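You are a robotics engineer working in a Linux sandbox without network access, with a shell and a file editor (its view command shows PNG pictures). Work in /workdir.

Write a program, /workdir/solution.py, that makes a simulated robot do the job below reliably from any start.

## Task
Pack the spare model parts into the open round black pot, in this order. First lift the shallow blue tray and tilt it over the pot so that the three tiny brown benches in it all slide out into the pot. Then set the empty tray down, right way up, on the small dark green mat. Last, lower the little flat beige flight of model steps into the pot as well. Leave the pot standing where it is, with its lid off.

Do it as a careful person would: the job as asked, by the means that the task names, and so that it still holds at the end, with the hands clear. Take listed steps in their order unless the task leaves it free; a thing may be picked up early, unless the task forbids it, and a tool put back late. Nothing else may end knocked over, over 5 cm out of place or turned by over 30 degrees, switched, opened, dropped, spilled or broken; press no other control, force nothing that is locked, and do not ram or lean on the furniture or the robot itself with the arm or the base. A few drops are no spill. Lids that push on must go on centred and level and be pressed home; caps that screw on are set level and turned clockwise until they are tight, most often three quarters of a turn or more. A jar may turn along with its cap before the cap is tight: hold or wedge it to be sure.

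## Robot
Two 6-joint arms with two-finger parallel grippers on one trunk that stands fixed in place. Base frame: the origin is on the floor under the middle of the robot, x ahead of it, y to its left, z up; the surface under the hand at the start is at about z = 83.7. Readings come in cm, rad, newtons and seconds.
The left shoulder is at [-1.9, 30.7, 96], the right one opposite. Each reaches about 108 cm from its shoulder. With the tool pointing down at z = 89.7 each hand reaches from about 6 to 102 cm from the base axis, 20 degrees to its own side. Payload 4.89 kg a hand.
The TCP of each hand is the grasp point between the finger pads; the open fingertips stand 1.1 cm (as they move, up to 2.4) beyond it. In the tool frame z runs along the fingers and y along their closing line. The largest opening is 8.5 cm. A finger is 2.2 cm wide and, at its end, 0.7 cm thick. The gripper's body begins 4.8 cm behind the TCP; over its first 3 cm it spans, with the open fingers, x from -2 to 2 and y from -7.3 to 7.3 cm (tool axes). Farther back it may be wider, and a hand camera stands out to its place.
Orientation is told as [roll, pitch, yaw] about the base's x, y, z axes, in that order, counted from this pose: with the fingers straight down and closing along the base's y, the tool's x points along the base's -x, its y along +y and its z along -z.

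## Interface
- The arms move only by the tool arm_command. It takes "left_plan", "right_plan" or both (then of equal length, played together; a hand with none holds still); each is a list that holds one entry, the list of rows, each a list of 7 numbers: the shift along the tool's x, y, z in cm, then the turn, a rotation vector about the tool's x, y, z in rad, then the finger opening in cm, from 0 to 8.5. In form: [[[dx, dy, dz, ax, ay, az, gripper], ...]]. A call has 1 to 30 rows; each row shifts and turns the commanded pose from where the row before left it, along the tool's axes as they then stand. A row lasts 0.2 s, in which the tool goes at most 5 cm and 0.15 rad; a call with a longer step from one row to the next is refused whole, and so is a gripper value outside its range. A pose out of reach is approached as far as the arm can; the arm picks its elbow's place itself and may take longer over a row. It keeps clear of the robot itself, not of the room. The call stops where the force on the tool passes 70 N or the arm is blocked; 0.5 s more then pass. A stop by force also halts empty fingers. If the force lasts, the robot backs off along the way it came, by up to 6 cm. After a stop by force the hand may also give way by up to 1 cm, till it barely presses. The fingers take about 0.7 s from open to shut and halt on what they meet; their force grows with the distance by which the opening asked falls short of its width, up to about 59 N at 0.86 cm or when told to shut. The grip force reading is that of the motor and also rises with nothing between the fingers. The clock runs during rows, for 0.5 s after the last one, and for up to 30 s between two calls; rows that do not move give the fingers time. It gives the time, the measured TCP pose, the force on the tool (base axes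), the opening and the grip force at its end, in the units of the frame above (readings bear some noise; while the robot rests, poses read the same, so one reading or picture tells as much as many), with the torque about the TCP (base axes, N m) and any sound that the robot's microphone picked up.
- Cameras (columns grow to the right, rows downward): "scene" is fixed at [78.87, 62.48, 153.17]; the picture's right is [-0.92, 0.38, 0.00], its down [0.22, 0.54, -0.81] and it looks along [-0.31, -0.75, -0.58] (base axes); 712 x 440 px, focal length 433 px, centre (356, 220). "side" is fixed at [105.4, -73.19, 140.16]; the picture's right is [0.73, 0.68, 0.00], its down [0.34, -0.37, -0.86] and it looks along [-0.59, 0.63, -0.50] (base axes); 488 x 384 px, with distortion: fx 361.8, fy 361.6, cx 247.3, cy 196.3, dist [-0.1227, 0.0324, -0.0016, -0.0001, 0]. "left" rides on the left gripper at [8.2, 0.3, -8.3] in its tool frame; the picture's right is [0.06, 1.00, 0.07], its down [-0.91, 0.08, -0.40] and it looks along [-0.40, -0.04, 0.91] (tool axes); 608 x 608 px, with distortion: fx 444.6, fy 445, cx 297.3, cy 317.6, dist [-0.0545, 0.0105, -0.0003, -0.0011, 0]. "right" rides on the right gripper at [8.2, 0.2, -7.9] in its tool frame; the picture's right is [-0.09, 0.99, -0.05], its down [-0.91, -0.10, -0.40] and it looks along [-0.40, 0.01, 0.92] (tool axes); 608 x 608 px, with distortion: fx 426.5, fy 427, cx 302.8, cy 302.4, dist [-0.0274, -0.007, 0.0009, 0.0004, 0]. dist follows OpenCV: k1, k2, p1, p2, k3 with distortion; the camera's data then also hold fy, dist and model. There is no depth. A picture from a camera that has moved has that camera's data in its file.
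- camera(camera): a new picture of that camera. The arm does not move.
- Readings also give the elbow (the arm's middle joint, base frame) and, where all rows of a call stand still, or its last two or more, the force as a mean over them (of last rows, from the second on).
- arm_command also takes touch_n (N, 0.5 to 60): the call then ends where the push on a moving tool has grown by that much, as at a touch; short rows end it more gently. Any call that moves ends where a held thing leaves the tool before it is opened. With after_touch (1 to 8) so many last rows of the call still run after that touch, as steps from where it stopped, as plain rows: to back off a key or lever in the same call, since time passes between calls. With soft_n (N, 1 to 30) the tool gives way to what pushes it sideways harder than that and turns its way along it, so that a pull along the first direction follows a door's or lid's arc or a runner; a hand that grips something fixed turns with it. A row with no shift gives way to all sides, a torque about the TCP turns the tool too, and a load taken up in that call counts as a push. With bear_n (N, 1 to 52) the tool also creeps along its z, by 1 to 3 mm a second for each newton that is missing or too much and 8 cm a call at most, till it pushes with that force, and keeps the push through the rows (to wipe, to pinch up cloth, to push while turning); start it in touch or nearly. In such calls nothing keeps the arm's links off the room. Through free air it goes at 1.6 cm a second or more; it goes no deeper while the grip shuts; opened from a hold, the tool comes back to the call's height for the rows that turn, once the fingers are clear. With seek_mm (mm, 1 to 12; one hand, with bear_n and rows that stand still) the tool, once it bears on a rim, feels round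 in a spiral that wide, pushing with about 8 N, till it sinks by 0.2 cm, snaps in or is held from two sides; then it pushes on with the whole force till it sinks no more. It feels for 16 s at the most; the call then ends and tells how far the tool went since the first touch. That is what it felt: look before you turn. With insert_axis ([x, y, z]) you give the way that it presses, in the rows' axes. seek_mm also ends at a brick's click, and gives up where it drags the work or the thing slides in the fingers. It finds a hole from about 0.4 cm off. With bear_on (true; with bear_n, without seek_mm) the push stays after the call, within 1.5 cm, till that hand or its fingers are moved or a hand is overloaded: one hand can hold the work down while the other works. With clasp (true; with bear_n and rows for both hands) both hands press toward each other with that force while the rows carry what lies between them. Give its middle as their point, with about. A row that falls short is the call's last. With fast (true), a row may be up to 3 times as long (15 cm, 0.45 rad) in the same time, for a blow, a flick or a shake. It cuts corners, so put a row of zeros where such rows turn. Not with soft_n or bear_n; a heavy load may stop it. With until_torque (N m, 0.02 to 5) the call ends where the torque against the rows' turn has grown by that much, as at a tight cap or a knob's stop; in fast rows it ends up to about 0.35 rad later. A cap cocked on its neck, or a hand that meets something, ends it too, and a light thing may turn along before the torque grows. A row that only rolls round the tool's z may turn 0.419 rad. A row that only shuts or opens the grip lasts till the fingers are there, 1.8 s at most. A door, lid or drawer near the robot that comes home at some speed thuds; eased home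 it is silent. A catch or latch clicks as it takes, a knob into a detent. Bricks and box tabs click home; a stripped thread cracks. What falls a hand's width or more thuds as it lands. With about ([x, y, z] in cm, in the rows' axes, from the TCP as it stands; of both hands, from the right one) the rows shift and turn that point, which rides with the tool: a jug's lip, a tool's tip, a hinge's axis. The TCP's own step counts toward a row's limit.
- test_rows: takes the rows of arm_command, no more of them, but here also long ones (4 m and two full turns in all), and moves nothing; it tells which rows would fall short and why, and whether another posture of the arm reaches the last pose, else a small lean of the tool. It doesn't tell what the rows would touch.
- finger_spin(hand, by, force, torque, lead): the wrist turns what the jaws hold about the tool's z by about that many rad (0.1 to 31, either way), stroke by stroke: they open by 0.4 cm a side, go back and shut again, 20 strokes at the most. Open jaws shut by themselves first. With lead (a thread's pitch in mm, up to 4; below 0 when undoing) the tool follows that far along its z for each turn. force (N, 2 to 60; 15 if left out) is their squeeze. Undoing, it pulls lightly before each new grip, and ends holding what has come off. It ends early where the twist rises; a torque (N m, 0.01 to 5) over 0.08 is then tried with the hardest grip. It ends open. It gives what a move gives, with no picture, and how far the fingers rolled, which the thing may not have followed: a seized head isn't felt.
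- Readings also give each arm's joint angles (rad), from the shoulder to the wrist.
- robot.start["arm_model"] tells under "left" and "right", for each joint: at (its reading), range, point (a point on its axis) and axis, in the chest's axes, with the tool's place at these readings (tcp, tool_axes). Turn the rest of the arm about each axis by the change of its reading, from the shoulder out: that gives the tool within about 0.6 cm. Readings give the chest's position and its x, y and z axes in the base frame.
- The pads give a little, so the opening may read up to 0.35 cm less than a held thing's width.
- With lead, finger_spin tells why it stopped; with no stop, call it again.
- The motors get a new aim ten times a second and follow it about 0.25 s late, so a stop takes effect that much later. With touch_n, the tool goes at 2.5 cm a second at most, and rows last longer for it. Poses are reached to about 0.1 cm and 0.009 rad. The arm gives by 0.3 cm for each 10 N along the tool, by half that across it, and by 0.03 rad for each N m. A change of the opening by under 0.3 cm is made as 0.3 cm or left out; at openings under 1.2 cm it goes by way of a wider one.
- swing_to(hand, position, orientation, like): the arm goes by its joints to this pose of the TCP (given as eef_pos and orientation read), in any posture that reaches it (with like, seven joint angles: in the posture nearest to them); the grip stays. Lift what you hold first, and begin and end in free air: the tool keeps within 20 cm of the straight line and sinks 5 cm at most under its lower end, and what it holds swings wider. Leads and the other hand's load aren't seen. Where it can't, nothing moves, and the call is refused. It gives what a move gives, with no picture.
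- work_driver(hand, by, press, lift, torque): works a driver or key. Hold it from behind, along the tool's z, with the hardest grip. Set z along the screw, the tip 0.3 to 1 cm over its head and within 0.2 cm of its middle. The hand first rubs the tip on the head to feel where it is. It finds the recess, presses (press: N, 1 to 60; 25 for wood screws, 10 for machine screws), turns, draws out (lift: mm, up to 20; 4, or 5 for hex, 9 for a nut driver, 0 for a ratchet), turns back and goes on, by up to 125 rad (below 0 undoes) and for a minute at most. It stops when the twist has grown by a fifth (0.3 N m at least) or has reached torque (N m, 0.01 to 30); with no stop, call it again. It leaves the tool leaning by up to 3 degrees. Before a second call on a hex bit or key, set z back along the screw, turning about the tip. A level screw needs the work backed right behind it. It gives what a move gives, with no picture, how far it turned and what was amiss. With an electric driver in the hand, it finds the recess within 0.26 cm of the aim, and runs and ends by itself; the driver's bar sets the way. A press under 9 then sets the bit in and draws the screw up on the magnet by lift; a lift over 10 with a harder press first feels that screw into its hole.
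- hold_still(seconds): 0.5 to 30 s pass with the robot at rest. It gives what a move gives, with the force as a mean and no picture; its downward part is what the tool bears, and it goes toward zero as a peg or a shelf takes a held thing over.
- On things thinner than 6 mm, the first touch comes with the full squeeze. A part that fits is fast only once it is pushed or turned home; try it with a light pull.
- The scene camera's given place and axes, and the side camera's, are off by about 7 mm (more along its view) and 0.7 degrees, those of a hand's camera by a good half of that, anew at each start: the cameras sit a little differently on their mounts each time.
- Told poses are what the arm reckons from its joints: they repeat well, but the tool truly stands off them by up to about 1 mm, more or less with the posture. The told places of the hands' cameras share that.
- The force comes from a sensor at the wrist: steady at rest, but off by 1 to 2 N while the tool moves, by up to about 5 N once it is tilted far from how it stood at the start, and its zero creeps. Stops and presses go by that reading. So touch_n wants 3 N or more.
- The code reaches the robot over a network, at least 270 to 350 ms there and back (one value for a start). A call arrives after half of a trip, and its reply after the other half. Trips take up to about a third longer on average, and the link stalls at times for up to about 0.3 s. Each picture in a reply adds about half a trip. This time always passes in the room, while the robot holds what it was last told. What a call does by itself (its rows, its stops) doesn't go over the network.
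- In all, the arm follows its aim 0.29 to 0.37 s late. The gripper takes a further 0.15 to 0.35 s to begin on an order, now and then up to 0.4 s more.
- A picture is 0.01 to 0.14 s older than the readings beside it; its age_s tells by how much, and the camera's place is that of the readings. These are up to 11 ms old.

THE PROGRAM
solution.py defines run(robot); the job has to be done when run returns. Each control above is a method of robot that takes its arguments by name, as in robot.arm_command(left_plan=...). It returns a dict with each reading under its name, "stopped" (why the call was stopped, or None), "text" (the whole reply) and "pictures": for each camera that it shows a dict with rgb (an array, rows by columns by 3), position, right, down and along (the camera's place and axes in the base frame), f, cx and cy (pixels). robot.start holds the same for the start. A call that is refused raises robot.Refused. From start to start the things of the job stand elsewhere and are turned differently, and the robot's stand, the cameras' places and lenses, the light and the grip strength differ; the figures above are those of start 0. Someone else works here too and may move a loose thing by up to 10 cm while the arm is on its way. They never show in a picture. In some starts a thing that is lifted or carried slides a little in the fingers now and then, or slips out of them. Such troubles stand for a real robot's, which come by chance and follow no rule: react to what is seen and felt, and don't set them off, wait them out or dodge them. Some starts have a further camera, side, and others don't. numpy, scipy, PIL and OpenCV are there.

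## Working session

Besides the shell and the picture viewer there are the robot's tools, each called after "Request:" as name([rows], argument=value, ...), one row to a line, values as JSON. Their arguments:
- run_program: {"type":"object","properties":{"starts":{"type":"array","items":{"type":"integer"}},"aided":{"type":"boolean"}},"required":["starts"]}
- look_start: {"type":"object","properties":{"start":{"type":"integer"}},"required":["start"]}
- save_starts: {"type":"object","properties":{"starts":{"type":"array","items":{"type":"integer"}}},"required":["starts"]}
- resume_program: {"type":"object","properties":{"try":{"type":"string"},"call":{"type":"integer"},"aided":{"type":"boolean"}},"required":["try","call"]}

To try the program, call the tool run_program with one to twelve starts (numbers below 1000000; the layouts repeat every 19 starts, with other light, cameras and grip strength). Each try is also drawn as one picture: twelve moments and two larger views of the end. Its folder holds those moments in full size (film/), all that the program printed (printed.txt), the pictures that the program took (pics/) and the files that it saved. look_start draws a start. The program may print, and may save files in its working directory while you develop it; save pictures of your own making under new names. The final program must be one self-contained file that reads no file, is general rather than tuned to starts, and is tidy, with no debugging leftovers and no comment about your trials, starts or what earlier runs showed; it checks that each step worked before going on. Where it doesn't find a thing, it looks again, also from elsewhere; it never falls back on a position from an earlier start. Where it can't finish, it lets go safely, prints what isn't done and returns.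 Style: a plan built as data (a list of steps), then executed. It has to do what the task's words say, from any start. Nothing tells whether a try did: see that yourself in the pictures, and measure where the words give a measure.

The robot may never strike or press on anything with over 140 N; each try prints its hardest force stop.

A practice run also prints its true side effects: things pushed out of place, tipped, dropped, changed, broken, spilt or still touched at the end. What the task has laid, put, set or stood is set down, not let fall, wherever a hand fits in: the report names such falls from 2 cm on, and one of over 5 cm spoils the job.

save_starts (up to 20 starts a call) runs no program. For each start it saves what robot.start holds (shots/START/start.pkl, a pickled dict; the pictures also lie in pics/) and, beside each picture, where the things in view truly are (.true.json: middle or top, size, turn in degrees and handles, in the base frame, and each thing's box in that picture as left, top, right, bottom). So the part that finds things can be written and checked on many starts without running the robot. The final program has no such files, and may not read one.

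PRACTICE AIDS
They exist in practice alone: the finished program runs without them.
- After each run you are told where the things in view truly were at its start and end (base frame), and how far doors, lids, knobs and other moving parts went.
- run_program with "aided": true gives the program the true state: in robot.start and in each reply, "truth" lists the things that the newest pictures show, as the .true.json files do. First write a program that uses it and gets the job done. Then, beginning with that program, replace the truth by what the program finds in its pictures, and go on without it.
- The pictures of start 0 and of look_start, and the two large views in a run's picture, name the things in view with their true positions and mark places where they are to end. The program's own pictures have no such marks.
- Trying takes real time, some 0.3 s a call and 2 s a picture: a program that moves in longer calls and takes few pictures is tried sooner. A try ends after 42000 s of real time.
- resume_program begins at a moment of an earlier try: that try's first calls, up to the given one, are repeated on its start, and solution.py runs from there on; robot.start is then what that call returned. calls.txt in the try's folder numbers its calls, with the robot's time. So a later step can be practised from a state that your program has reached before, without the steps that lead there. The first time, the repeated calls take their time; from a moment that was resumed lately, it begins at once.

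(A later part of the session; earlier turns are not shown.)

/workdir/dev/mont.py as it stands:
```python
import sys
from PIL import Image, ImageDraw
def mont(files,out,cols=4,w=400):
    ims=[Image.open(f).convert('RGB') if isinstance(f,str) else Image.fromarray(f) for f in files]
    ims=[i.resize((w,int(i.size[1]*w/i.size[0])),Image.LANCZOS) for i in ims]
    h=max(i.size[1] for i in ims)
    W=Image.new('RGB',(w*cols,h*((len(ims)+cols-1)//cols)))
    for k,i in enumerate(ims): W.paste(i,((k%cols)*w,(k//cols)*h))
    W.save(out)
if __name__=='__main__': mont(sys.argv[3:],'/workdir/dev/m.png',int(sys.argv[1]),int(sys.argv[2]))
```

```bash
cd /workdir && ls . src dev runs && cat src/a_geometry.py src/b_view.py
```

```text
.:
dev
pics
runs
shots
solution.py
src
start0

dev:
_sol.py
aided_full.py
cal_005_start1.pkl
cal_005_start11.pkl
cal_005_start2.pkl
cal_005_start3.pkl
cal_005_start4.pkl
cal_005_start5.pkl
cal_005_start8.pkl
cal_005_start9.pkl
cam0.py
h.png
lib0.py
m.png
mont.py
off.py
pr.sh
scene_a.png
scene_b.png
scene_c.png
t_cal.py
t_col.py
t_draw.py
t_find.py
t_track.py
truth.py
z.png

runs:
002_start0
003_start0
004_start17
004_start6
005_start1
005_start11
005_start2
005_start3
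005_start4
005_start5
005_start8
005_start9

src:
a_geometry.py
b_view.py
c_things.py
d_robot.py
"""Pour the benches from the tray into the pot, put the tray on the mat, lower the steps into the pot.

Lengths are in cm in the base frame; angles are in degrees unless a name says otherwise.
"""
import copy
import itertools
from dataclasses import dataclass, replace

import cv2
import numpy as np
from scipy.optimize import least_squares
from scipy.spatial.transform import Rotation

UP = np.array([0.0, 0.0, 1.0])
HANDS = ("left", "right")
SIDE = {"left": 1, "right": -1}
OTHER = {"left": "right", "right": "left"}
WIDE_OPEN = 8.5
PAD_HALF_WIDTH = 1.1


# ------------------------------------------------------------------------------------ geometry

def turn(axis, angle):
    axis = np.asarray(axis, float)
    return Rotation.from_rotvec(axis / np.linalg.norm(axis) * np.radians(angle)).as_matrix()


def direction(heading):
    return turn(UP, heading)[:, 0]


def heading_of(vector):
    return float(np.degrees(np.arctan2(vector[1], vector[0])))


def wrap(angle, period=360.0):
    return (angle + period / 2) % period - period / 2


def flat_distance(a, b):
    return float(np.hypot(a[0] - b[0], a[1] - b[1]))


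def at_height(point, z):
    return np.array([point[0], point[1], z], float)


@dataclass(frozen=True, eq=False)
class Pose:
    p: np.ndarray
    R: np.ndarray

    def __matmul__(self, other):
        return Pose(self.p + self.R @ other.p, self.R @ other.R)

    def inverse(self):
        return Pose(-self.R.T @ self.p, self.R.T)

    def place(self, points):
        return np.asarray(points, float) @ self.R.T + self.p

    def shifted(self, by):
        return Pose(self.p + by, self.R)

    def raised(self, by):
        return self.shifted(by * UP)

    def at_height(self, z):
        return Pose(at_height(self.p, z), self.R)

    def apart(self, other):
        """Distance and angle to another pose."""
        angle = Rotation.from_matrix(self.R.T @ other.R).magnitude()
        return float(np.linalg.norm(self.p - other.p)), float(np.degrees(angle))

    def near(self, other, distance, angle):
        shift, twist = self.apart(other)
        return shift <= distance and twist <= angle

    @property
    def yaw(self):
        return heading_of(self.R[:, 0])

    @property
    def tilt(self):
        return float(np.degrees(np.arccos(np.clip(self.R[2, 2], -1, 1))))


def tool_axes(heading, lean=0.0):
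    """Fingers down and leaning toward `heading`; the hand's camera trails behind them."""
    return turn(UP, heading) @ turn([0, 1, 0], -lean) @ np.diag([-1.0, 1.0, -1.0])


def tool_heading(pose):
    return wrap(heading_of(pose.R[:, 1]) - 90)


def tip_reach(opening):
    """How far the fingertips stand beyond the TCP."""
    return float(np.sqrt(5.75 ** 2 - (opening / 2 - 0.55) ** 2) - 3.3)


def corners(xs, ys, zs):
    return np.array(list(itertools.product(xs, ys, zs)), float)


def ring(radius, z, count=36):
    a = np.linspace(0, 2 * np.pi, count, endpoint=False)
    return np.stack([radius * np.cos(a), radius * np.sin(a), np.full(count, z)], 1)


def hand_parts(opening):
    """Convex pieces of the fingers, their linkage and the palm, in the tool frame."""
    half, tip = opening / 2, tip_reach(opening)
    parts = [corners((-2, 2), (-4.2, 4.2), (-9, -4.8))]
    for s in (1, -1):
        parts.append(corners((-1.15, 1.15), (s * half, s * (half + 0.8)), (tip - 4, tip)))
        parts.append(corners((-0.9, 0.9), (s * half, s * (half + 1.4)), (tip - 4, tip - 0.5)))
        parts.append(np.vstack([corners((-1.5, 1.5), (s * half, s * (half + 1.6)), (tip - 3.7,)),
                                corners((-2, 2), (s * half, s * (half + 3.2)), (tip - 4.4,)),
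                                corners((-2, 2), (s * 1.0, s * 7.0), (-8,))]))
    return parts


# ------------------------------------------------------------------------------------ pictures

class View:
    """One picture, the pose of its camera, and the pixels that the robot does not hide."""

    def __init__(self, name, picture):
        self.name = name
        self.rgb = np.ascontiguousarray(picture["rgb"], np.uint8)
        axes = np.array([picture["right"], picture["down"], picture["along"]], float).T
        self.told = Pose(np.array(picture["position"], float), Rotation.from_matrix(axes).as_matrix())
        self.pose = self.told
        self.f = float(picture["f"])
        self.K = np.array([[self.f, 0, picture["cx"] - 0.5],
                           [0, picture.get("fy", self.f), picture["cy"] - 0.5], [0, 0, 1]], float)
        self.dist = np.array(picture.get("dist", np.zeros(5)), float)
        self.free = np.zeros(self.rgb.shape[:2], np.uint8)
        self.free[3:-3, 3:-3] = 1
        self.smooth = cv2.GaussianBlur(self.rgb.astype(np.float32), (0, 0), 0.8)
        self.maps = {}

    def project(self, points):
        c = (np.asarray(points, float) - self.pose.p) @ self.pose.R
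        depth = np.maximum(c[..., 2], 0.5)
        x, y = c[..., 0] / depth, c[..., 1] / depth
        k1, k2, p1, p2, k3 = self.dist
        inside = x * x + y * y < 2.0
        r = np.minimum(x * x + y * y, 2.0)
        k = 1 + k1 * r + k2 * r ** 2 + k3 * r ** 3
        u = x * k + inside * (2 * p1 * x * y + p2 * (r + 2 * x * x))
        v = y * k + inside * (p1 * (r + 2 * y * y) + 2 * p2 * x * y)
        return np.stack([self.K[0, 2] + self.K[0, 0] * u, self.K[1, 2] + self.K[1, 1] * v], -1)

    def rays(self, pixels):
        """Unit rays through pixels, in the camera's axes."""
        xy = cv2.undistortPoints(np.asarray(pixels, float).reshape(-1, 1, 2), self.K, self.dist)[:, 0]
        rays = np.column_stack([xy, np.ones(len(xy))])
        return rays / np.linalg.norm(rays, axis=1, keepdims=True)

    def on_plane(self, pixels, z):
        rays = self.rays(pixels) @ self.pose.R.T
        return self.pose.p + rays * ((z - self.pose.p[2]) / np.minimum(rays[:, 2], -1e-3))[:, None]

    def scale(self, point):
        """Pixels to the cm at a point."""
        return self.f / max(float((point - self.pose.p) @ self.pose.R[:, 2]), 3.0)

    def hull(self, points):
        pixels = self.project(points)
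        return pixels[cv2.convexHull(pixels.astype(np.float32), returnPoints=False)[:, 0]]

    def silhouette(self, points, grow=0):
        mask = np.zeros_like(self.free)
        if ((points - self.pose.p) @ self.pose.R[:, 2]).max() > 1:
            outline = np.round(self.hull(points)).astype(np.int32)
            cv2.fillConvexPoly(mask, outline, 1)
            if grow:
                cv2.polylines(mask, [outline], True, 1, 2 * int(grow))
        return mask

    def hide(self, points, grow=0):
        self.free = self.free & (1 - self.silhouette(points, grow))

    def without(self, things):
        """The same view with these things hidden as well."""
        view = copy.copy(self)
        for thing in things:
            view.hide(thing.points(), min(4 + 0.3 * self.scale(thing.middle), 20))
        return view

    def sees(self, points):
        ahead = (np.asarray(points, float) - self.pose.p) @ self.pose.R[:, 2] > 2
        return ahead & (sample(self.free, self.project(points), cv2.INTER_NEAREST) > 0)


def sample(image, pixels, method=cv2.INTER_LINEAR):
    grid = np.asarray(pixels, np.float32)
    if grid.ndim == 3:
        return cv2.remap(image, grid, None, method)
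    return cv2.remap(image, grid.reshape(1, -1, 2), None, method)[0]


def tints(rgb):
    """Brightness, and how yellow (against blue) and how red (against green) colours are."""
    r, g, b = (np.asarray(rgb, np.float32)[..., i] + 4 for i in range(3))
    return (r + g + b) / 3, (r + g - 2 * b) / (r + g + 2 * b), (r - g) / (r + g)


def wood_mask(view):
    light, yellow, red = tints(cv2.GaussianBlur(view.rgb, (0, 0), 1.0))
    return (yellow > 0.27) & (red > -0.1) & (red < 0.33) & (light > 35) & (view.free > 0)


# ---------------------------------------------------------------------------- self-calibration

def cross_rays(origin_a, ray_a, origin_b, ray_b):
    """Where pairs of rays meet, the angle (rad) by which they miss, and the sine between them."""
    normal = np.cross(ray_a, ray_b)
    sine = np.maximum(np.linalg.norm(normal, axis=1), 1e-6)
    base = origin_b - origin_a
    ta = np.sum(np.cross(base, ray_b) * normal, 1) / sine ** 2
    tb = np.sum(np.cross(base, ray_a) * normal, 1) / sine ** 2
    points = (origin_a + ray_a * ta[:, None] + origin_b + ray_b * tb[:, None]) / 2
    miss = normal @ base / sine / np.maximum(np.hypot(ta, tb), 1.0)
    return points, np.where(np.minimum(ta, tb) > 8, miss, 1.0), sine


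def match_views(views):
    """Features seen in two views each, as (view, pixels, view, pixels), that fit the told poses."""
    sift = cv2.SIFT_create(nfeatures=2500, contrastThreshold=0.012, enable_precise_upscale=True)
    found = []
    for view in views:
        keys, codes = sift.detectAndCompute(cv2.cvtColor(view.rgb, cv2.COLOR_RGB2GRAY), view.free)
        if len(keys) > 10:
            found.append((view, np.array([k.pt for k in keys]), codes))
    pairs = []
    for (a, pixels_a, codes_a), (b, pixels_b, codes_b) in itertools.combinations(found, 2):
        best = [m for m, n in cv2.BFMatcher().knnMatch(codes_a, codes_b, k=2) if m.distance < 0.8 * n.distance]
        if not best:
            continue
        pa, pb = pixels_a[[m.queryIdx for m in best]], pixels_b[[m.trainIdx for m in best]]
        _, miss, sine = cross_rays(a.told.p, a.rays(pa) @ a.told.R.T, b.told.p, b.rays(pb) @ b.told.R.T)
        keep = (np.abs(miss) < 0.035) & (sine > 0.08)
        if keep.any():
            pairs.append((a, pa[keep], b, pb[keep]))
    return pairs


def calibrate(pairs):
    """How each hand's camera truly sits: the correction that makes the matched rays meet."""
    rays = [(a, a.rays(pa), b, b.rays(pb)) for a, pa, b, pb in pairs]
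    usual = np.tile([0.3, 0.3, 0.4, 0.006, 0.006, 0.006], 2)

    def corrections(x):
        return {hand: Pose(v[:3], Rotation.from_rotvec(v[3:]).as_matrix())
                for hand, v in zip(HANDS, (x * usual).reshape(2, 6))}

    def misses(x):
        fix, out = corrections(x), [0.5 * x]
        for a, ra, b, rb in rays:
            A, B = a.told @ fix[a.name], b.told @ fix[b.name]
            out.append(a.f * cross_rays(A.p, ra @ A.R.T, B.p, rb @ B.R.T)[1])
        return np.concatenate(out)

    x = np.zeros(12)
    for tolerance in (4.0, 1.5, 0.6):
        x = least_squares(misses, x, loss="cauchy", f_scale=tolerance, max_nfev=25).x
    return corrections(x)


def table_height(pairs):
    """The height shared by most of the features that lie amid bare wood; None if too few do."""
    heights = [np.zeros(0)]
    amid = {a: cv2.blur(wood_mask(a).astype(np.float32), (25, 25)) for a in {pair[0] for pair in pairs}}
    for a, pa, b, pb in pairs:
        points, miss, sine = cross_rays(a.pose.p, a.rays(pa) @ a.pose.R.T, b.pose.p, b.rays(pb) @ b.pose.R.T)
        heights.append(points[(np.abs(miss) * a.f < 1.0) & (sine > 0.25) & (sample(amid[a], pa) > 0.8), 2])
    heights = np.concatenate(heights)
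    together = np.abs(heights[:, None] - heights) < 0.3
    if len(heights) == 0 or together.sum(1).max() < 10:
        return None
    return float(np.median(heights[together[together.sum(1).argmax()]]))
```

```bash
cd /workdir && cat src/c_things.py
```

```text
# -------------------------------------------------------------------------------------- things

def grey_gains(views):
    """Channel gains that take a camera's colour cast out, judged by the greyish parts of its pictures."""
    pixels = np.vstack([view.rgb[::4, ::4][view.free[::4, ::4] > 0] for view in views]).astype(np.float32)
    light, yellow, red = tints(pixels)
    grey = pixels[(np.abs(yellow) < 0.15) & (np.abs(red) < 0.12) & (light > 30) & (light < 235)]
    if len(grey) < 200:
        return np.ones(3, np.float32)
    return 1 / np.median(grey / grey.mean(1, keepdims=True), axis=0)


def ramp(value, zero, one):
    return np.clip((value - zero) / (one - zero), 0, 1)


def colour_maps(view, gains):
    """For each colour of interest, how much each pixel looks like it (0 to 1)."""
    rgb = cv2.GaussianBlur(view.rgb.astype(np.float32), (0, 0), 1.0) * gains
    light, yellow, red = tints(rgb)
    chroma = (rgb[..., 0] + rgb[..., 1]) / 2 - rgb[..., 2]
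    wood = wood_mask(view)
    wood_light, wood_chroma, wood_yellow = 105, 100, 0.55
    if wood.sum() > 3000:
        wood_light, wood_chroma, wood_yellow = (np.median(image[wood]) for image in (light, chroma, yellow))
    light = light / wood_light
    blue = ramp((rgb[..., 2] - rgb[..., 1]) / (rgb[..., 2] + rgb[..., 1] + 8), 0.06, 0.11) * ramp(yellow, -0.07, -0.12)
    green = ramp(red, -0.025, -0.06)
    maps = {
        "blue": blue * ramp(light, 0.2, 0.3),
        "black": ramp(chroma / wood_chroma, 0.42, 0.24) * ramp(light, 0.9, 0.6) * (1 - blue) * ramp(red, -0.1, -0.05),
        "green": green * ramp(yellow, -0.075, -0.035) * ramp(yellow, 0.4, 0.3) * ramp(light, 1.15, 0.8)
        * ramp(light, 0.17, 0.25),
        "beige": ramp(yellow, 0.015, 0.05) * ramp(yellow, 0.29, 0.21) * ramp(red, 0.0, 0.018) * ramp(red, 0.12, 0.085)
        * ramp(light, 0.45, 0.65),
        "brown": ramp(red, 0.08, 0.15) * ramp(light, 0.75, 0.55) * ramp(yellow - red, 0.2, 0.1),
        "wood": ramp(yellow / wood_yellow, 0.45, 0.65) * ramp(light, 0.28, 0.42) * ramp(red, -0.1, -0.06),
    }
    return {name: image.astype(np.float32) for name, image in maps.items()}


def revolved(*profile):
    return np.vstack([ring(radius, z, 48) for radius, z in profile])


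def rounded_box(radius, aspect, *profile):
    """Outline of a box with rounded corners; the profile lists (inset, height)."""
    a = np.radians(np.concatenate([np.linspace(q, q + 90, 6) for q in (0, 90, 180, 270)]))
    sx, sy = np.repeat([1, -1, -1, 1], 6), np.repeat([1, 1, -1, -1], 6)
    return np.vstack([np.stack([sx * (0.5 - radius) + (radius - inset) * np.cos(a),
                                sy * (0.5 - radius * aspect) + (radius - inset) * aspect * np.sin(a),
                                np.full(len(a), z)], 1) for inset, z in profile])


def extruded(*section):
    return np.array([(x, y, z) for x in (-0.5, 0.5) for y, z in section])


@dataclass(frozen=True, eq=False)
class Kind:
    """A colour, a convex shape within a unit box, and the rough size from which measuring starts."""
    name: str
    colour: str
    size: tuple
    shape: np.ndarray
    symmetry: int


TRAY = Kind("tray", "blue", (13.2, 9.1, 2.55),
            rounded_box(0.07, 1.45, (0.025, 0), (0.003, 0.15), (0, 0.95), (0.008, 1)), 180)
POT = Kind("pot", "black", (11.2, 11.2, 6.8),
           revolved((0.42, 0), (0.48, 0.17), (0.5, 0.4), (0.49, 0.6), (0.447, 1)), 0)
LID = Kind("lid", "black", (11.2, 11.2, 3.8), revolved((0.5, 0), (0.5, 0.45), (0.35, 0.85), (0.15, 1)), 0)
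MAT = Kind("mat", "green", (23.3, 11.5, 0.4), corners((-0.5, 0.5), (-0.5, 0.5), (0.5, 1)), 180)
STEPS = Kind("steps", "beige", (7.1, 4.05, 1.2),
             extruded((-0.5, 0), (-0.5, 1), (-0.2, 1), (0.5, 0.25), (0.5, 0)), 360)
STEPS_ON_BACK = Kind("steps", "beige", (7.1, 1.2, 4.05),
                     extruded((-0.5, 0), (-0.5, 1), (-0.25, 1), (0.5, 0.3), (0.5, 0)), 360)


@dataclass(frozen=True, eq=False)
class Thing:
    """`pose` is the middle of its underside. `support` is the share of its visible outline that the
    pictures bear out, `fill` the share of its inside that has its colour, `seen` how much is in view."""
    kind: Kind
    pose: Pose
    size: np.ndarray
    support: float = 0.0
    fill: float = 0.0
    seen: float = 0.0

    def points(self, unit=None):
        return self.pose.place((self.kind.shape if unit is None else unit) * self.size)

    @property
    def middle(self):
        return self.pose.place([0, 0, self.size[2] / 2])

    @property
    def top(self):
        return self.pose.place([0, 0, self.size[2]])

    @property
    def score(self):
        return self.support * self.fill * min(1.0, self.seen / 0.4)

    @property
    def sure(self):
        return self.support > 0.5 and self.fill > 0.55 and self.seen > 0.25


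def outline_edges(thing, view, reach, count=100):
    """Walk round the thing's outline and look sideways, `reach` cm far, for the edge of its colour.

    Gives the unit points walked that are in view, their normals, the edges' pixels and their strengths.
    """
    shape, pixels = thing.kind.shape, view.project(thing.points())
    order = cv2.convexHull(pixels.astype(np.float32), returnPoints=False)[:, 0]
    a, b = order, np.roll(order, -1)
    sides = pixels[b] - pixels[a]
    lengths = np.maximum(np.linalg.norm(sides, axis=1), 1e-6)
    ends = np.cumsum(lengths)
    walked = (np.arange(count) + 0.5) * ends[-1] / count
    side = np.searchsorted(ends, walked)
    share = 1 - (ends[side] - walked) / lengths[side]
    unit = shape[a[side]] + share[:, None] * (shape[b[side]] - shape[a[side]])
    normals = (sides[:, ::-1] * [1, -1] / lengths[:, None])[side]
    start = view.project(thing.points(unit))

    guard = 3
    span = int(np.clip(reach * view.scale(thing.middle), 3, 80))
    offsets = np.arange(-span - guard, span + guard + 1)
    grid = start[:, None] + offsets[:, None] * normals[:, None]
    free = sample(view.free, grid, cv2.INTER_NEAREST)
    colour, wood = sample(view.maps[thing.kind.colour], grid), sample(view.maps["wood"], grid)
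    inner, outer = np.s_[:, :-2 * guard], np.s_[:, 2 * guard:]
    slope = np.linalg.norm(np.gradient(sample(view.smooth, grid), axis=1), axis=2)[:, guard:-guard]
    colour_ends, wood_begins = colour[inner] * (1 - 0.8 * colour[outer]), (1 - wood[inner]) * wood[outer]
    response = slope * np.maximum(0.6 * colour_ends, 1.4 * wood_begins) * free[inner] * free[outer]
    offsets = offsets[guard:-guard]
    peak = (np.sqrt(response) * np.exp(-0.4 * (offsets / span) ** 2))[:, 1:-1].argmax(1) + 1
    before, at, after = (slope[np.arange(count), peak + i] for i in (-1, 0, 1))
    fine = np.clip((after - before) / np.maximum(2 * (2 * at - before - after), 1e-3), -1, 1)
    edges = start + (offsets[peak] + fine)[:, None] * normals
    shown = view.sees(thing.points(unit)) & (free[:, span] > 0) & (free[:, span + 2 * guard] > 0)
    return unit[shown], normals[shown], edges[shown], response[np.arange(count), peak][shown]


EDGE_STRENGTH = 2.5
RESTING = (3, 3, 0, 0, 0, 20, 0, 0, 0)
UNMEASURED = (3, 3, 0, 0, 0, 20, 0.1, 0.1, 0.06)
PINCHED = (1.0, 0.05, 1.0, 1.0, 8.0, 1.0, 0, 0, 0)


def judged(thing, views):
    """The thing with its support, fill and seen as these views give them."""
    hits, fills = [np.zeros(0)], [np.zeros(0)]
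    core = thing.middle + 0.85 * (thing.points() - thing.middle)
    for view in views:
        unit, normals, edges, strength = outline_edges(thing, view, 0.25)
        miss = np.abs(np.sum((view.project(thing.points(unit)) - edges) * normals, 1))
        hits.append((strength > EDGE_STRENGTH) & (miss < 1.2 + 0.1 * view.scale(thing.middle)))
        fills.append(view.maps[thing.kind.colour][(view.silhouette(core) & view.free) > 0])
    hits, fills = np.concatenate(hits), np.concatenate(fills)
    return replace(thing, support=hits.sum() / max(len(hits), 1), fill=fills.sum() / max(len(fills), 1),
                   seen=len(hits) / 100)


def fit(thing, views, freedom, frame=None, reaches=(1.4, 0.8, 0.4, 0.25)):
    """Move and size a thing until its outline lies on the edges in the views.

    `freedom` gives how far it may be expected to shift along and turn about the axes of `frame`
    (its own if left out), and by what share its length, width and height may differ.
    """
    first, frame = thing, frame or thing.pose
    freedom = np.array(freedom, float)
    if not thing.kind.symmetry:
        freedom[[5, 7]] = 0
    free = freedom > 0

    def varied(x):
        v = np.zeros(9)
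        v[free] = x * freedom[free]
        if not first.kind.symmetry:
            v[7] = v[6]
        v[8] += (v[6] + v[7]) / 2
        change = Pose(v[:3], Rotation.from_rotvec(np.radians(v[3:6])).as_matrix())
        return replace(first, pose=frame @ change @ frame.inverse() @ first.pose, size=first.size * np.exp(v[6:]))

    def misses(x, found):
        moved, out = varied(x), [0.03 * x]
        for view, unit, normals, edges, weight in found:
            out.append(weight * np.sum((view.project(moved.points(unit)) - edges) * normals, 1))
        return np.concatenate(out)

    x = np.zeros(free.sum())
    views = [view for view in views if view.sees(thing.points()).any() or view.sees(thing.middle[None])[0]]
    for reach in reaches:
        found = []
        for view in views:
            unit, normals, edges, strength = outline_edges(thing, view, reach)
            weight = np.sqrt(ramp(strength, 1.5, 10)) / min(view.scale(thing.middle), 25)
            found.append((view, unit, normals, edges, weight))
        x = least_squares(misses, x, args=(found,), loss="cauchy", f_scale=reach / 4, max_nfev=12).x
        thing = varied(x)
    return judged(thing, views)


class Chart:
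    """A level plane as the views show it, cell by cell."""
    CELL = 0.35

    def __init__(self, centre, extent):
        x, y = (centre[i] + np.arange(-extent[i], extent[i], self.CELL) for i in range(2))
        self.points = np.stack(np.broadcast_arrays(x[:, None], y[None, :], centre[2]), -1)

    def of(self, colour, views):
        """The mean of a colour over the views, and where any of them sees the plane."""
        total, count = np.zeros((2, *self.points.shape[:2]), np.float32)
        for view in views:
            shown = view.sees(self.points)
            total += shown * sample(view.maps[colour], view.project(self.points))
            count += shown
        return total / np.maximum(count, 1), count > 0


def candidates(kind, size, views, centre, extent, most):
    """Poses on the plane through `centre` at which a patch of the thing's colour and size stands out."""
    chart = Chart(centre + UP * size[2] / 2, extent)
    colour, _ = chart.of(kind.colour, views)
    cells = int((np.hypot(size[0], size[1]) / 2 + 3) / Chart.CELL)
    x, y = np.mgrid[-cells:cells + 1, -cells:cells + 1] * Chart.CELL
    yaws = np.arange(-90, 90, 7.5) if kind.symmetry else np.zeros(1)
    scores = []
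    for yaw in yaws:
        c, s, _ = direction(yaw)
        if kind.symmetry:
            outside = np.maximum(np.abs(c * x + s * y) - size[0] / 2, np.abs(c * y - s * x) - size[1] / 2)
        else:
            outside = np.hypot(x, y) - size[0] / 2
        core, band = outside < -0.04 * size[1], (outside > 0.04 * size[0] + 0.1 * size[2]) & (outside < 2)
        scores.append(cv2.filter2D(colour, -1, (core / core.sum() - band / band.sum()).astype(np.float32)))
    score, best_yaw = np.max(scores, 0), yaws[np.argmax(scores, 0)]
    poses = []
    while len(poses) < most and score.max() > 0.25:
        cell = np.unravel_index(score.argmax(), score.shape)
        poses.append(Pose(at_height(chart.points[cell], centre[2]), turn(UP, best_yaw[cell])))
        score[np.linalg.norm(chart.points - chart.points[cell], axis=2) < 0.7 * size[0]] = 0
    return poses


def search(kind, views, centre, extent, size=None, most=3):
    """Everything that passes for this kind round `centre`, best first; its size is measured unless given."""
    guess = np.array(kind.size if size is None else size, float)
    found = []
    for pose in candidates(kind, guess, views, centre, extent, most):
        ways = [pose @ Pose(np.zeros(3), turn(UP, yaw)) for yaw in range(0, max(kind.symmetry, 1), 180)]
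        fits = [fit(Thing(kind, way, guess), views, UNMEASURED if size is None else RESTING) for way in ways]
        found.append(max(fits, key=lambda thing: thing.score))
    found = [thing for thing in found if thing.sure and np.abs(np.log(thing.size / guess))[:2].max() < 0.22]
    return sorted(found, key=lambda thing: -thing.score)
```

```bash
cd /workdir && cat src/d_robot.py dev/off.py dev/t_track.py
```

```text
# --------------------------------------------------------------------------------------- robot

class Setback(Exception):
    """A step did not go as it should; it may be tried again."""


class Slipped(Setback):
    """What the hand held is no longer in it."""


class Arm:
    """Kinematics of one arm, to tell beforehand what it reaches and where its links will be."""

    def __init__(self, model, chest):
        self.used = [i for i, axis in enumerate(model["axis"]) if np.linalg.norm(axis) > 0.5]
        self.at, self.range, axes, points = (np.array(model[key], float)[self.used]
                                             for key in ("at", "range", "axis", "point"))
        self.axes = axes / np.linalg.norm(axes, axis=1, keepdims=True) @ chest.R.T
        self.points = chest.place(points)
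        axes = Rotation.from_matrix(np.array(model["tool_axes"], float).T).as_matrix()
        self.tool = chest @ Pose(np.array(model["tcp"], float), axes)

    def outward(self, point):
        """The heading in which the arm stretches to reach a point."""
        return heading_of(point - self.points[0])

    def forward(self, q):
        p, R, points, axes = np.zeros(3), np.eye(3), [], []
        for axis, point, angle in zip(self.axes, self.points, q - self.at):
            points.append(p + R @ point)
            axes.append(R @ axis)
            R = R @ cv2.Rodrigues(axis * angle)[0]
            p = points[-1] - R @ point
        return Pose(p, R) @ self.tool, np.array(points), np.array(axes)

    def solve(self, pose, q):
        """Joint angles near `q` that give the pose with room to spare, or None."""
        for _ in range(40):
            tool, points, axes = self.forward(q)
            error = np.concatenate([(pose.p - tool.p) / 30, Rotation.from_matrix(pose.R @ tool.R.T).as_rotvec()])
            if np.abs(error).max() < 1e-3:
                within = np.all(q > self.range[:, 0] + 0.08) and np.all(q < self.range[:, 1] - 0.08)
                return q if within and q[2] > 0.25 and abs(np.sin(q[4])) > 0.25 else None
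            J = np.vstack([np.cross(axes, tool.p - points).T / 30, axes.T])
            step = np.linalg.solve(J.T @ J + 1e-3 * np.eye(6), J.T @ error)
            q = q + step * min(1.0, 0.35 / np.abs(step).max())
        return None

    def follow(self, poses, q):
        """Joint angles for each of the poses in turn, or None if one is out of reach."""
        path = []
        for pose in poses:
            q = self.solve(pose, q)
            if q is None:
                return None
            path.append(q)
        return path

    def limbs(self, q):
        """Forearm, wrist, hand and camera as (end, end, radius)."""
        tool, points, _ = self.forward(q)
        wrist, back, palm, stem, lens = tool.place([[0, 0, -24], [0, 0, -26], [0, 0, -10], [-2, 0, -11], [8, 0, -10]])
        return [(points[2], points[3], 5.5), (points[3], points[4], 5.5), (points[4], wrist, 5.5),
                (back, palm, 4.5), (stem, lens, 3.2)]

    def spheres(self, q):
        limbs = self.limbs(q) + [(*self.forward(q)[0].place([[0, -4, -2], [0, 4, -2]]), 4.0)]
        return np.array([[*(a + t * (b - a)), r] for a, b, r in limbs for t in np.linspace(0, 1, 5)])

    def wrist_height(self, q):
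        """The lowest point of the wrist, which hangs under the hand when that is level."""
        return self.forward(q)[1][3:5, 2].min() - 5.0


def between(a, b, count):
    turning = Rotation.from_matrix(a.R.T @ b.R).as_rotvec()
    return [Pose(a.p + t * (b.p - a.p), a.R @ Rotation.from_rotvec(t * turning).as_matrix())
            for t in np.arange(1, count + 1) / count]


def subdivided(start, poses, stride, twist):
    steps = []
    for a, b in zip([start, *poses], poses):
        distance, angle = a.apart(b)
        steps += between(a, b, max(1, int(np.ceil(max(distance / stride, angle / twist)))))
    return steps


class Rig:
    """The robot's controls, in terms of poses and views."""

    def __init__(self, robot):
        self.robot = robot
        self.reading = robot.start
        chest = Pose(np.array(robot.start["chest position"], float), np.array(robot.start["chest axes"], float).T)
        self.arms = {hand: Arm(robot.start["arm_model"][hand], chest) for hand in HANDS}
        self.opening = {hand: WIDE_OPEN for hand in HANDS}
        self.corrections, self.gains = {}, {}
        pictures = robot.start.get("pictures", {})
        self.first_views = [self.view(hand, pictures[hand]) if hand in pictures else self.look(hand) for hand in HANDS]
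        self.mounts = {view.name: self.pose(view.name).inverse() @ view.told for view in self.first_views}

    def pose(self, hand):
        axes = Rotation.from_euler("xyz", self.reading[hand + "_orientation"]).as_matrix() @ tool_axes(0)
        return Pose(np.array(self.reading[hand + "_eef_pos"], float), axes)

    def joints(self, hand):
        return np.array(self.reading[hand + "_joint angles"], float)[self.arms[hand].used]

    def gap(self, hand):
        return float(self.reading[hand + "_finger_gap"])

    def look(self, hand):
        return self.view(hand, self.robot.camera(camera=hand)["pictures"][hand])

    def view(self, name, picture):
        view = View(name, picture)
        for hand in HANDS:
            for part in hand_parts(self.gap(hand)):
                view.hide(self.pose(hand).place(part), 22 if hand == name else 8)
        ball = np.vstack([ring(np.sqrt(1 - z * z), z, 10) for z in (-0.95, -0.6, 0, 0.6, 0.95)])
        for a, b, radius in self.arms[OTHER[name]].limbs(self.joints(OTHER[name])):
            view.hide(np.vstack([a + radius * ball, b + radius * ball]), 4)
        return self.develop(view) if self.corrections else view

    def develop(self, view):
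        view.pose = view.told @ self.corrections[view.name]
        view.maps = colour_maps(view, self.gains[view.name])
        return view

    def look_pose(self, hand, target, distance, heading, slant):
        """The pose from which the camera sees `target` clear of the fingers, `slant` off the vertical."""
        mount = self.mounts[hand]
        axes = tool_axes(heading, slant + 7 - np.degrees(np.arcsin(-mount.R[0, 2])))
        sight = np.sin(np.radians(slant)) * direction(heading) - np.cos(np.radians(slant)) * UP
        return Pose(target - distance * sight - axes @ mount.p, axes)

    def route(self, hand, start, goal, height):
        """Up to `height`, across and down again, turning the way round that the wrist allows."""
        outward = self.arms[hand].outward
        first, last = (outward(pose.p) + wrap(tool_heading(pose) - outward(pose.p)) for pose in (start, goal))
        up, over = (pose.at_height(max(pose.p[2], height)) for pose in (start, goal))
        turned = Pose(over.p, turn(UP, first - last) @ over.R)
        across = [Pose(pose.p, turn(UP, (last - first) * (i + 1) / 4) @ pose.R)
                  for i, pose in enumerate(between(up, turned, 4))]
        return [up, *across, goal]

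    def reaches(self, hand, poses):
        """The joint angles along the poses from where the hand is, or None."""
        return self.arms[hand].follow(poses, self.joints(hand))

    def clearance(self, hand, path, other_joints):
        """How near an arm comes to the other one on a path of joint angles."""
        other = self.arms[OTHER[hand]].spheres(other_joints)
        own = np.vstack([self.arms[hand].spheres(q) for q in path])
        return float((np.linalg.norm(own[:, None, :3] - other[:, :3], axis=2) - own[:, 3:] - other[:, 3]).min())

    def command(self, rows, **options):
        try:
            self.reading = self.robot.arm_command(**{hand + "_plan": [plan] for hand, plan in rows.items()}, **options)
        except self.robot.Refused as refusal:
            raise Setback(f"a move was refused: {refusal}") from None
        stopped = self.reading["stopped"] or ""
        if "left the tool" in stopped:
            raise Slipped("it slipped out of the fingers")
        return stopped

    def rows(self, hand, steps):
        changes = [a.inverse() @ b for a, b in zip([self.pose(hand), *steps], steps)]
        return [[*map(float, c.p), *map(float, Rotation.from_matrix(c.R).as_rotvec()), self.opening[hand]]
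                for c in changes]

    def move(self, hand, poses, stride=3.5, twist=7.5, opening=None, touch=None):
        """Go through the poses, `stride` cm and `twist` degrees a row. True if a touch of `touch` N ended it."""
        if opening is not None:
            self.opening[hand] = float(np.clip(opening, 0, WIDE_OPEN))
        rows = self.rows(hand, subdivided(self.pose(hand), poses, stride, twist))
        for i in range(0, len(rows), 30):
            stopped = self.command({hand: rows[i:i + 30]}, **({"touch_n": touch} if touch else {}))
            if stopped and touch and "blocked" not in stopped:
                return True
            if stopped:
                raise Setback(stopped)
        if not self.pose(hand).near(poses[-1], 1.0, 3.5):
            raise Setback(f"the {hand} hand fell short of its goal")
        return False

    def move_both(self, goals):
        count = max(len(subdivided(self.pose(hand), [goal], 3.5, 7.5)) for hand, goal in goals.items())
        rows = {hand: self.rows(hand, between(self.pose(hand), goal, count)) for hand, goal in goals.items()}
        for i in range(0, count, 30):
            stopped = self.command({hand: plan[i:i + 30] for hand, plan in rows.items()})
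            if stopped:
                raise Setback(stopped)

    def grip(self, hand, opening, rows=2):
        """Set the fingers with the hand at rest; gives the gap that they end at."""
        self.opening[hand] = float(np.clip(opening, 0, WIDE_OPEN))
        self.command({hand: [[0.0] * 6 + [self.opening[hand]]] * rows})
        return self.gap(hand)


import sys,glob,pickle,time,os
import numpy as np
src=''.join(open(f).read() for f in sorted(glob.glob('/workdir/src/*.py')))
open('/workdir/dev/_sol.py','w').write(src)
sys.path.insert(0,'/workdir/dev')
from _sol import *
import _sol
from mont import mont
np.set_printoptions(precision=2,suppress=True,linewidth=200)
def toolpose(st,h): return Pose(np.array(st[h+'_eef_pos']),Rotation.from_euler('xyz',st[h+'_orientation']).as_matrix()@np.diag([-1.,1,-1]))
def mkview(d):
    v=View(d['cam'],d['pic']); v.tag=d['tag']; v.truth=d.get('truth'); v.state=d['state']
    for h in HANDS:
        T=toolpose(d['state'],h)
        for part in hand_parts(d['state'][h+'_finger_gap']): v.hide(T.place(part),22 if h==d['cam'] else 4)
    return v
def load(run):
    return [mkview(d) for d in pickle.load(open(run+'/data.pkl','rb'))]
def loadcal(run):
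    V=load(run); fx,z=pickle.load(open('/workdir/dev/cal_'+os.path.basename(run)+'.pkl','rb'))
    for v in V:
        if v.name in fx: v.pose=v.told@Pose(*fx[v.name])
    return V,z
def shade(v):
    im=v.rgb.copy(); c,_=cv2.findContours(v.free,cv2.RETR_LIST,cv2.CHAIN_APPROX_SIMPLE); cv2.drawContours(im,c,-1,(255,0,0),1); cv2.putText(im,v.tag+' '+v.name,(5,22),0,0.8,(255,255,255),2); return im
def prep(run):
    V,z=loadcal(run); V=[v for v in V if v.name in HANDS]
    S=[v for v in V if v.tag in('survey','start')]
    G={h:grey_gains([v for v in S if v.name==h]) for h in HANDS}
    for v in V: v.maps=colour_maps(v,G[v.name])
    return V,S,z
NAMES={'tray':'parts tray','pot':'airbrush cleaning pot','lid':'cleaning pot lid','mat':'small craft mat','steps':'model entrance steps'}
def tru(T,name):
    t=T[NAMES[name]]; c=np.array(t['centre']); s=np.array(t['size'])
    if name=='pot': c=c+turn(UP,t['yaw'])@[0,(s[1]-s[0])/2,0]; s[1]=s[0]
    return c,s,t['yaw']
def err(th,T):
    c,s,y=tru(T,th.kind.name)
    return '%s d%s yaw %.1f ds%s sup %.2f fill %.2f seen %.1f'%(th.kind.name,(th.middle-c)[:2],wrap(th.pose.yaw-y,th.kind.symmetry) if th.kind.symmetry else 0,th.size-s,th.support,th.fill,th.seen)
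def draw(v,things,crop=None):
    im=shade(v); k=1
    if crop is not None:
        c=v.project(crop.middle); r=crop.size[0]*.8*v.scale(crop.middle); k=300/r
        A=np.array([[k,0,300-k*c[0]],[0,k,300-k*c[1]]]); im=cv2.warpAffine(im,A,(600,600),flags=cv2.INTER_CUBIC)
    else: A=np.array([[1.,0,0],[0,1,0]])
    for t in things:
        cv2.polylines(im,[np.round((v.hull(t.points())@A[:,:2].T+A[:,2])*8).astype(np.int32)],True,(255,0,255),1,cv2.LINE_AA,3)
    return im
from off import *
E={}
def rec(k,th,T,ds=False):
    c,s,y=tru(T,th.kind.name)
    E.setdefault(k,[]).append([*(th.middle-c),wrap(th.pose.yaw-y,180) if th.kind.symmetry and th.pose.tilt<30 else 0,*((th.size-s) if ds else [th.pose.tilt-T[NAMES[th.kind.name]]['tilt'],0,0]),th.support,th.fill,th.seen])
for run in sorted(glob.glob('/workdir/runs/005*')):
    V,S,z=prep(run); T=S[-1].truth; th={}
    g=lambda tag,name=None:[v for v in V if v.tag==tag and name in (None,v.name)]
    for kind in (TRAY,POT,MAT,STEPS):
        F=search(kind,S,np.array([66,0,z]),(40,72)); F=[f for f in F if f.size[2]>.6*kind.size[2]]
        th[kind.name]=F[0]; rec('survey '+kind.name,F[0],T,1)
    vs=g('tray','left'); tray=fit(th['tray'],vs,RESTING); rec('tray close',tray,vs[0].truth)
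    vs=[v.without([th['pot']]) for v in g('hover')[:2]]; tray=fit(tray,vs,RESTING); rec('tray hover',tray,vs[0].truth)
    H=toolpose(g('gripped')[0].state,'left').inverse()@tray.pose
    for tag in ('lifted','tilt65','mat'):
        vs=g(tag); P=toolpose(vs[0].state,'left'); t=fit(replace(tray,pose=P@H),vs,PINCHED,P@Pose(np.array([0,0,1.5]),np.eye(3))); rec('held '+tag,t,vs[-1].truth)
        vs=[v.without([t]) for v in vs]
        if tag=='mat': rec('mat '+tag,fit(th['mat'],vs,RESTING),vs[0].truth)
        else: rec('pot '+tag,fit(th['pot'],[v for v in vs if v.name=='right'],RESTING),vs[0].truth)
    vs=g('placed'); F=search(TRAY,vs,th['mat'].pose.p+UP*.4,(15,15),tray.size); rec('placed',F[0],vs[0].truth)
    vs=g('steps'); st=search(STEPS,vs,th['steps'].pose.p,(16,16),th['steps'].size)[0]; st=fit(st,vs,UNMEASURED[:8]+(0,)); rec('steps close',st,vs[0].truth,1)
    vs=g('stepshover')[-1:]; st=search(STEPS,vs,st.pose.p,(16,16),st.size)[0]; rec('steps hover',st,vs[0].truth)
    P=toolpose(vs[0].state,'left'); H=P.at_height(z+tip_reach(st.size[1])).inverse()@st.pose
    for tag in ('stepsheld','overpot'):
        if run.endswith('t1'): continue
        vs=g(tag); P=toolpose(vs[0].state,'left'); t=fit(replace(st,pose=P@H),vs[:1],PINCHED,P@Pose(np.array([0,0,1.5]),np.eye(3))); rec('held '+tag,t,vs[-1].truth)
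        if tag=='overpot':
            vs=[v.without([t]) for v in vs]; rec('pot over L',fit(th['pot'],vs[:1],RESTING),vs[0].truth); rec('pot over LR',fit(th['pot'],vs,RESTING),vs[0].truth)
for k,a in E.items():
    a=np.array(a); print('%-14s mean'%k,a.mean(0)[:7],'max',np.abs(a).max(0)[:7],'min',a.min(0)[7:])
```

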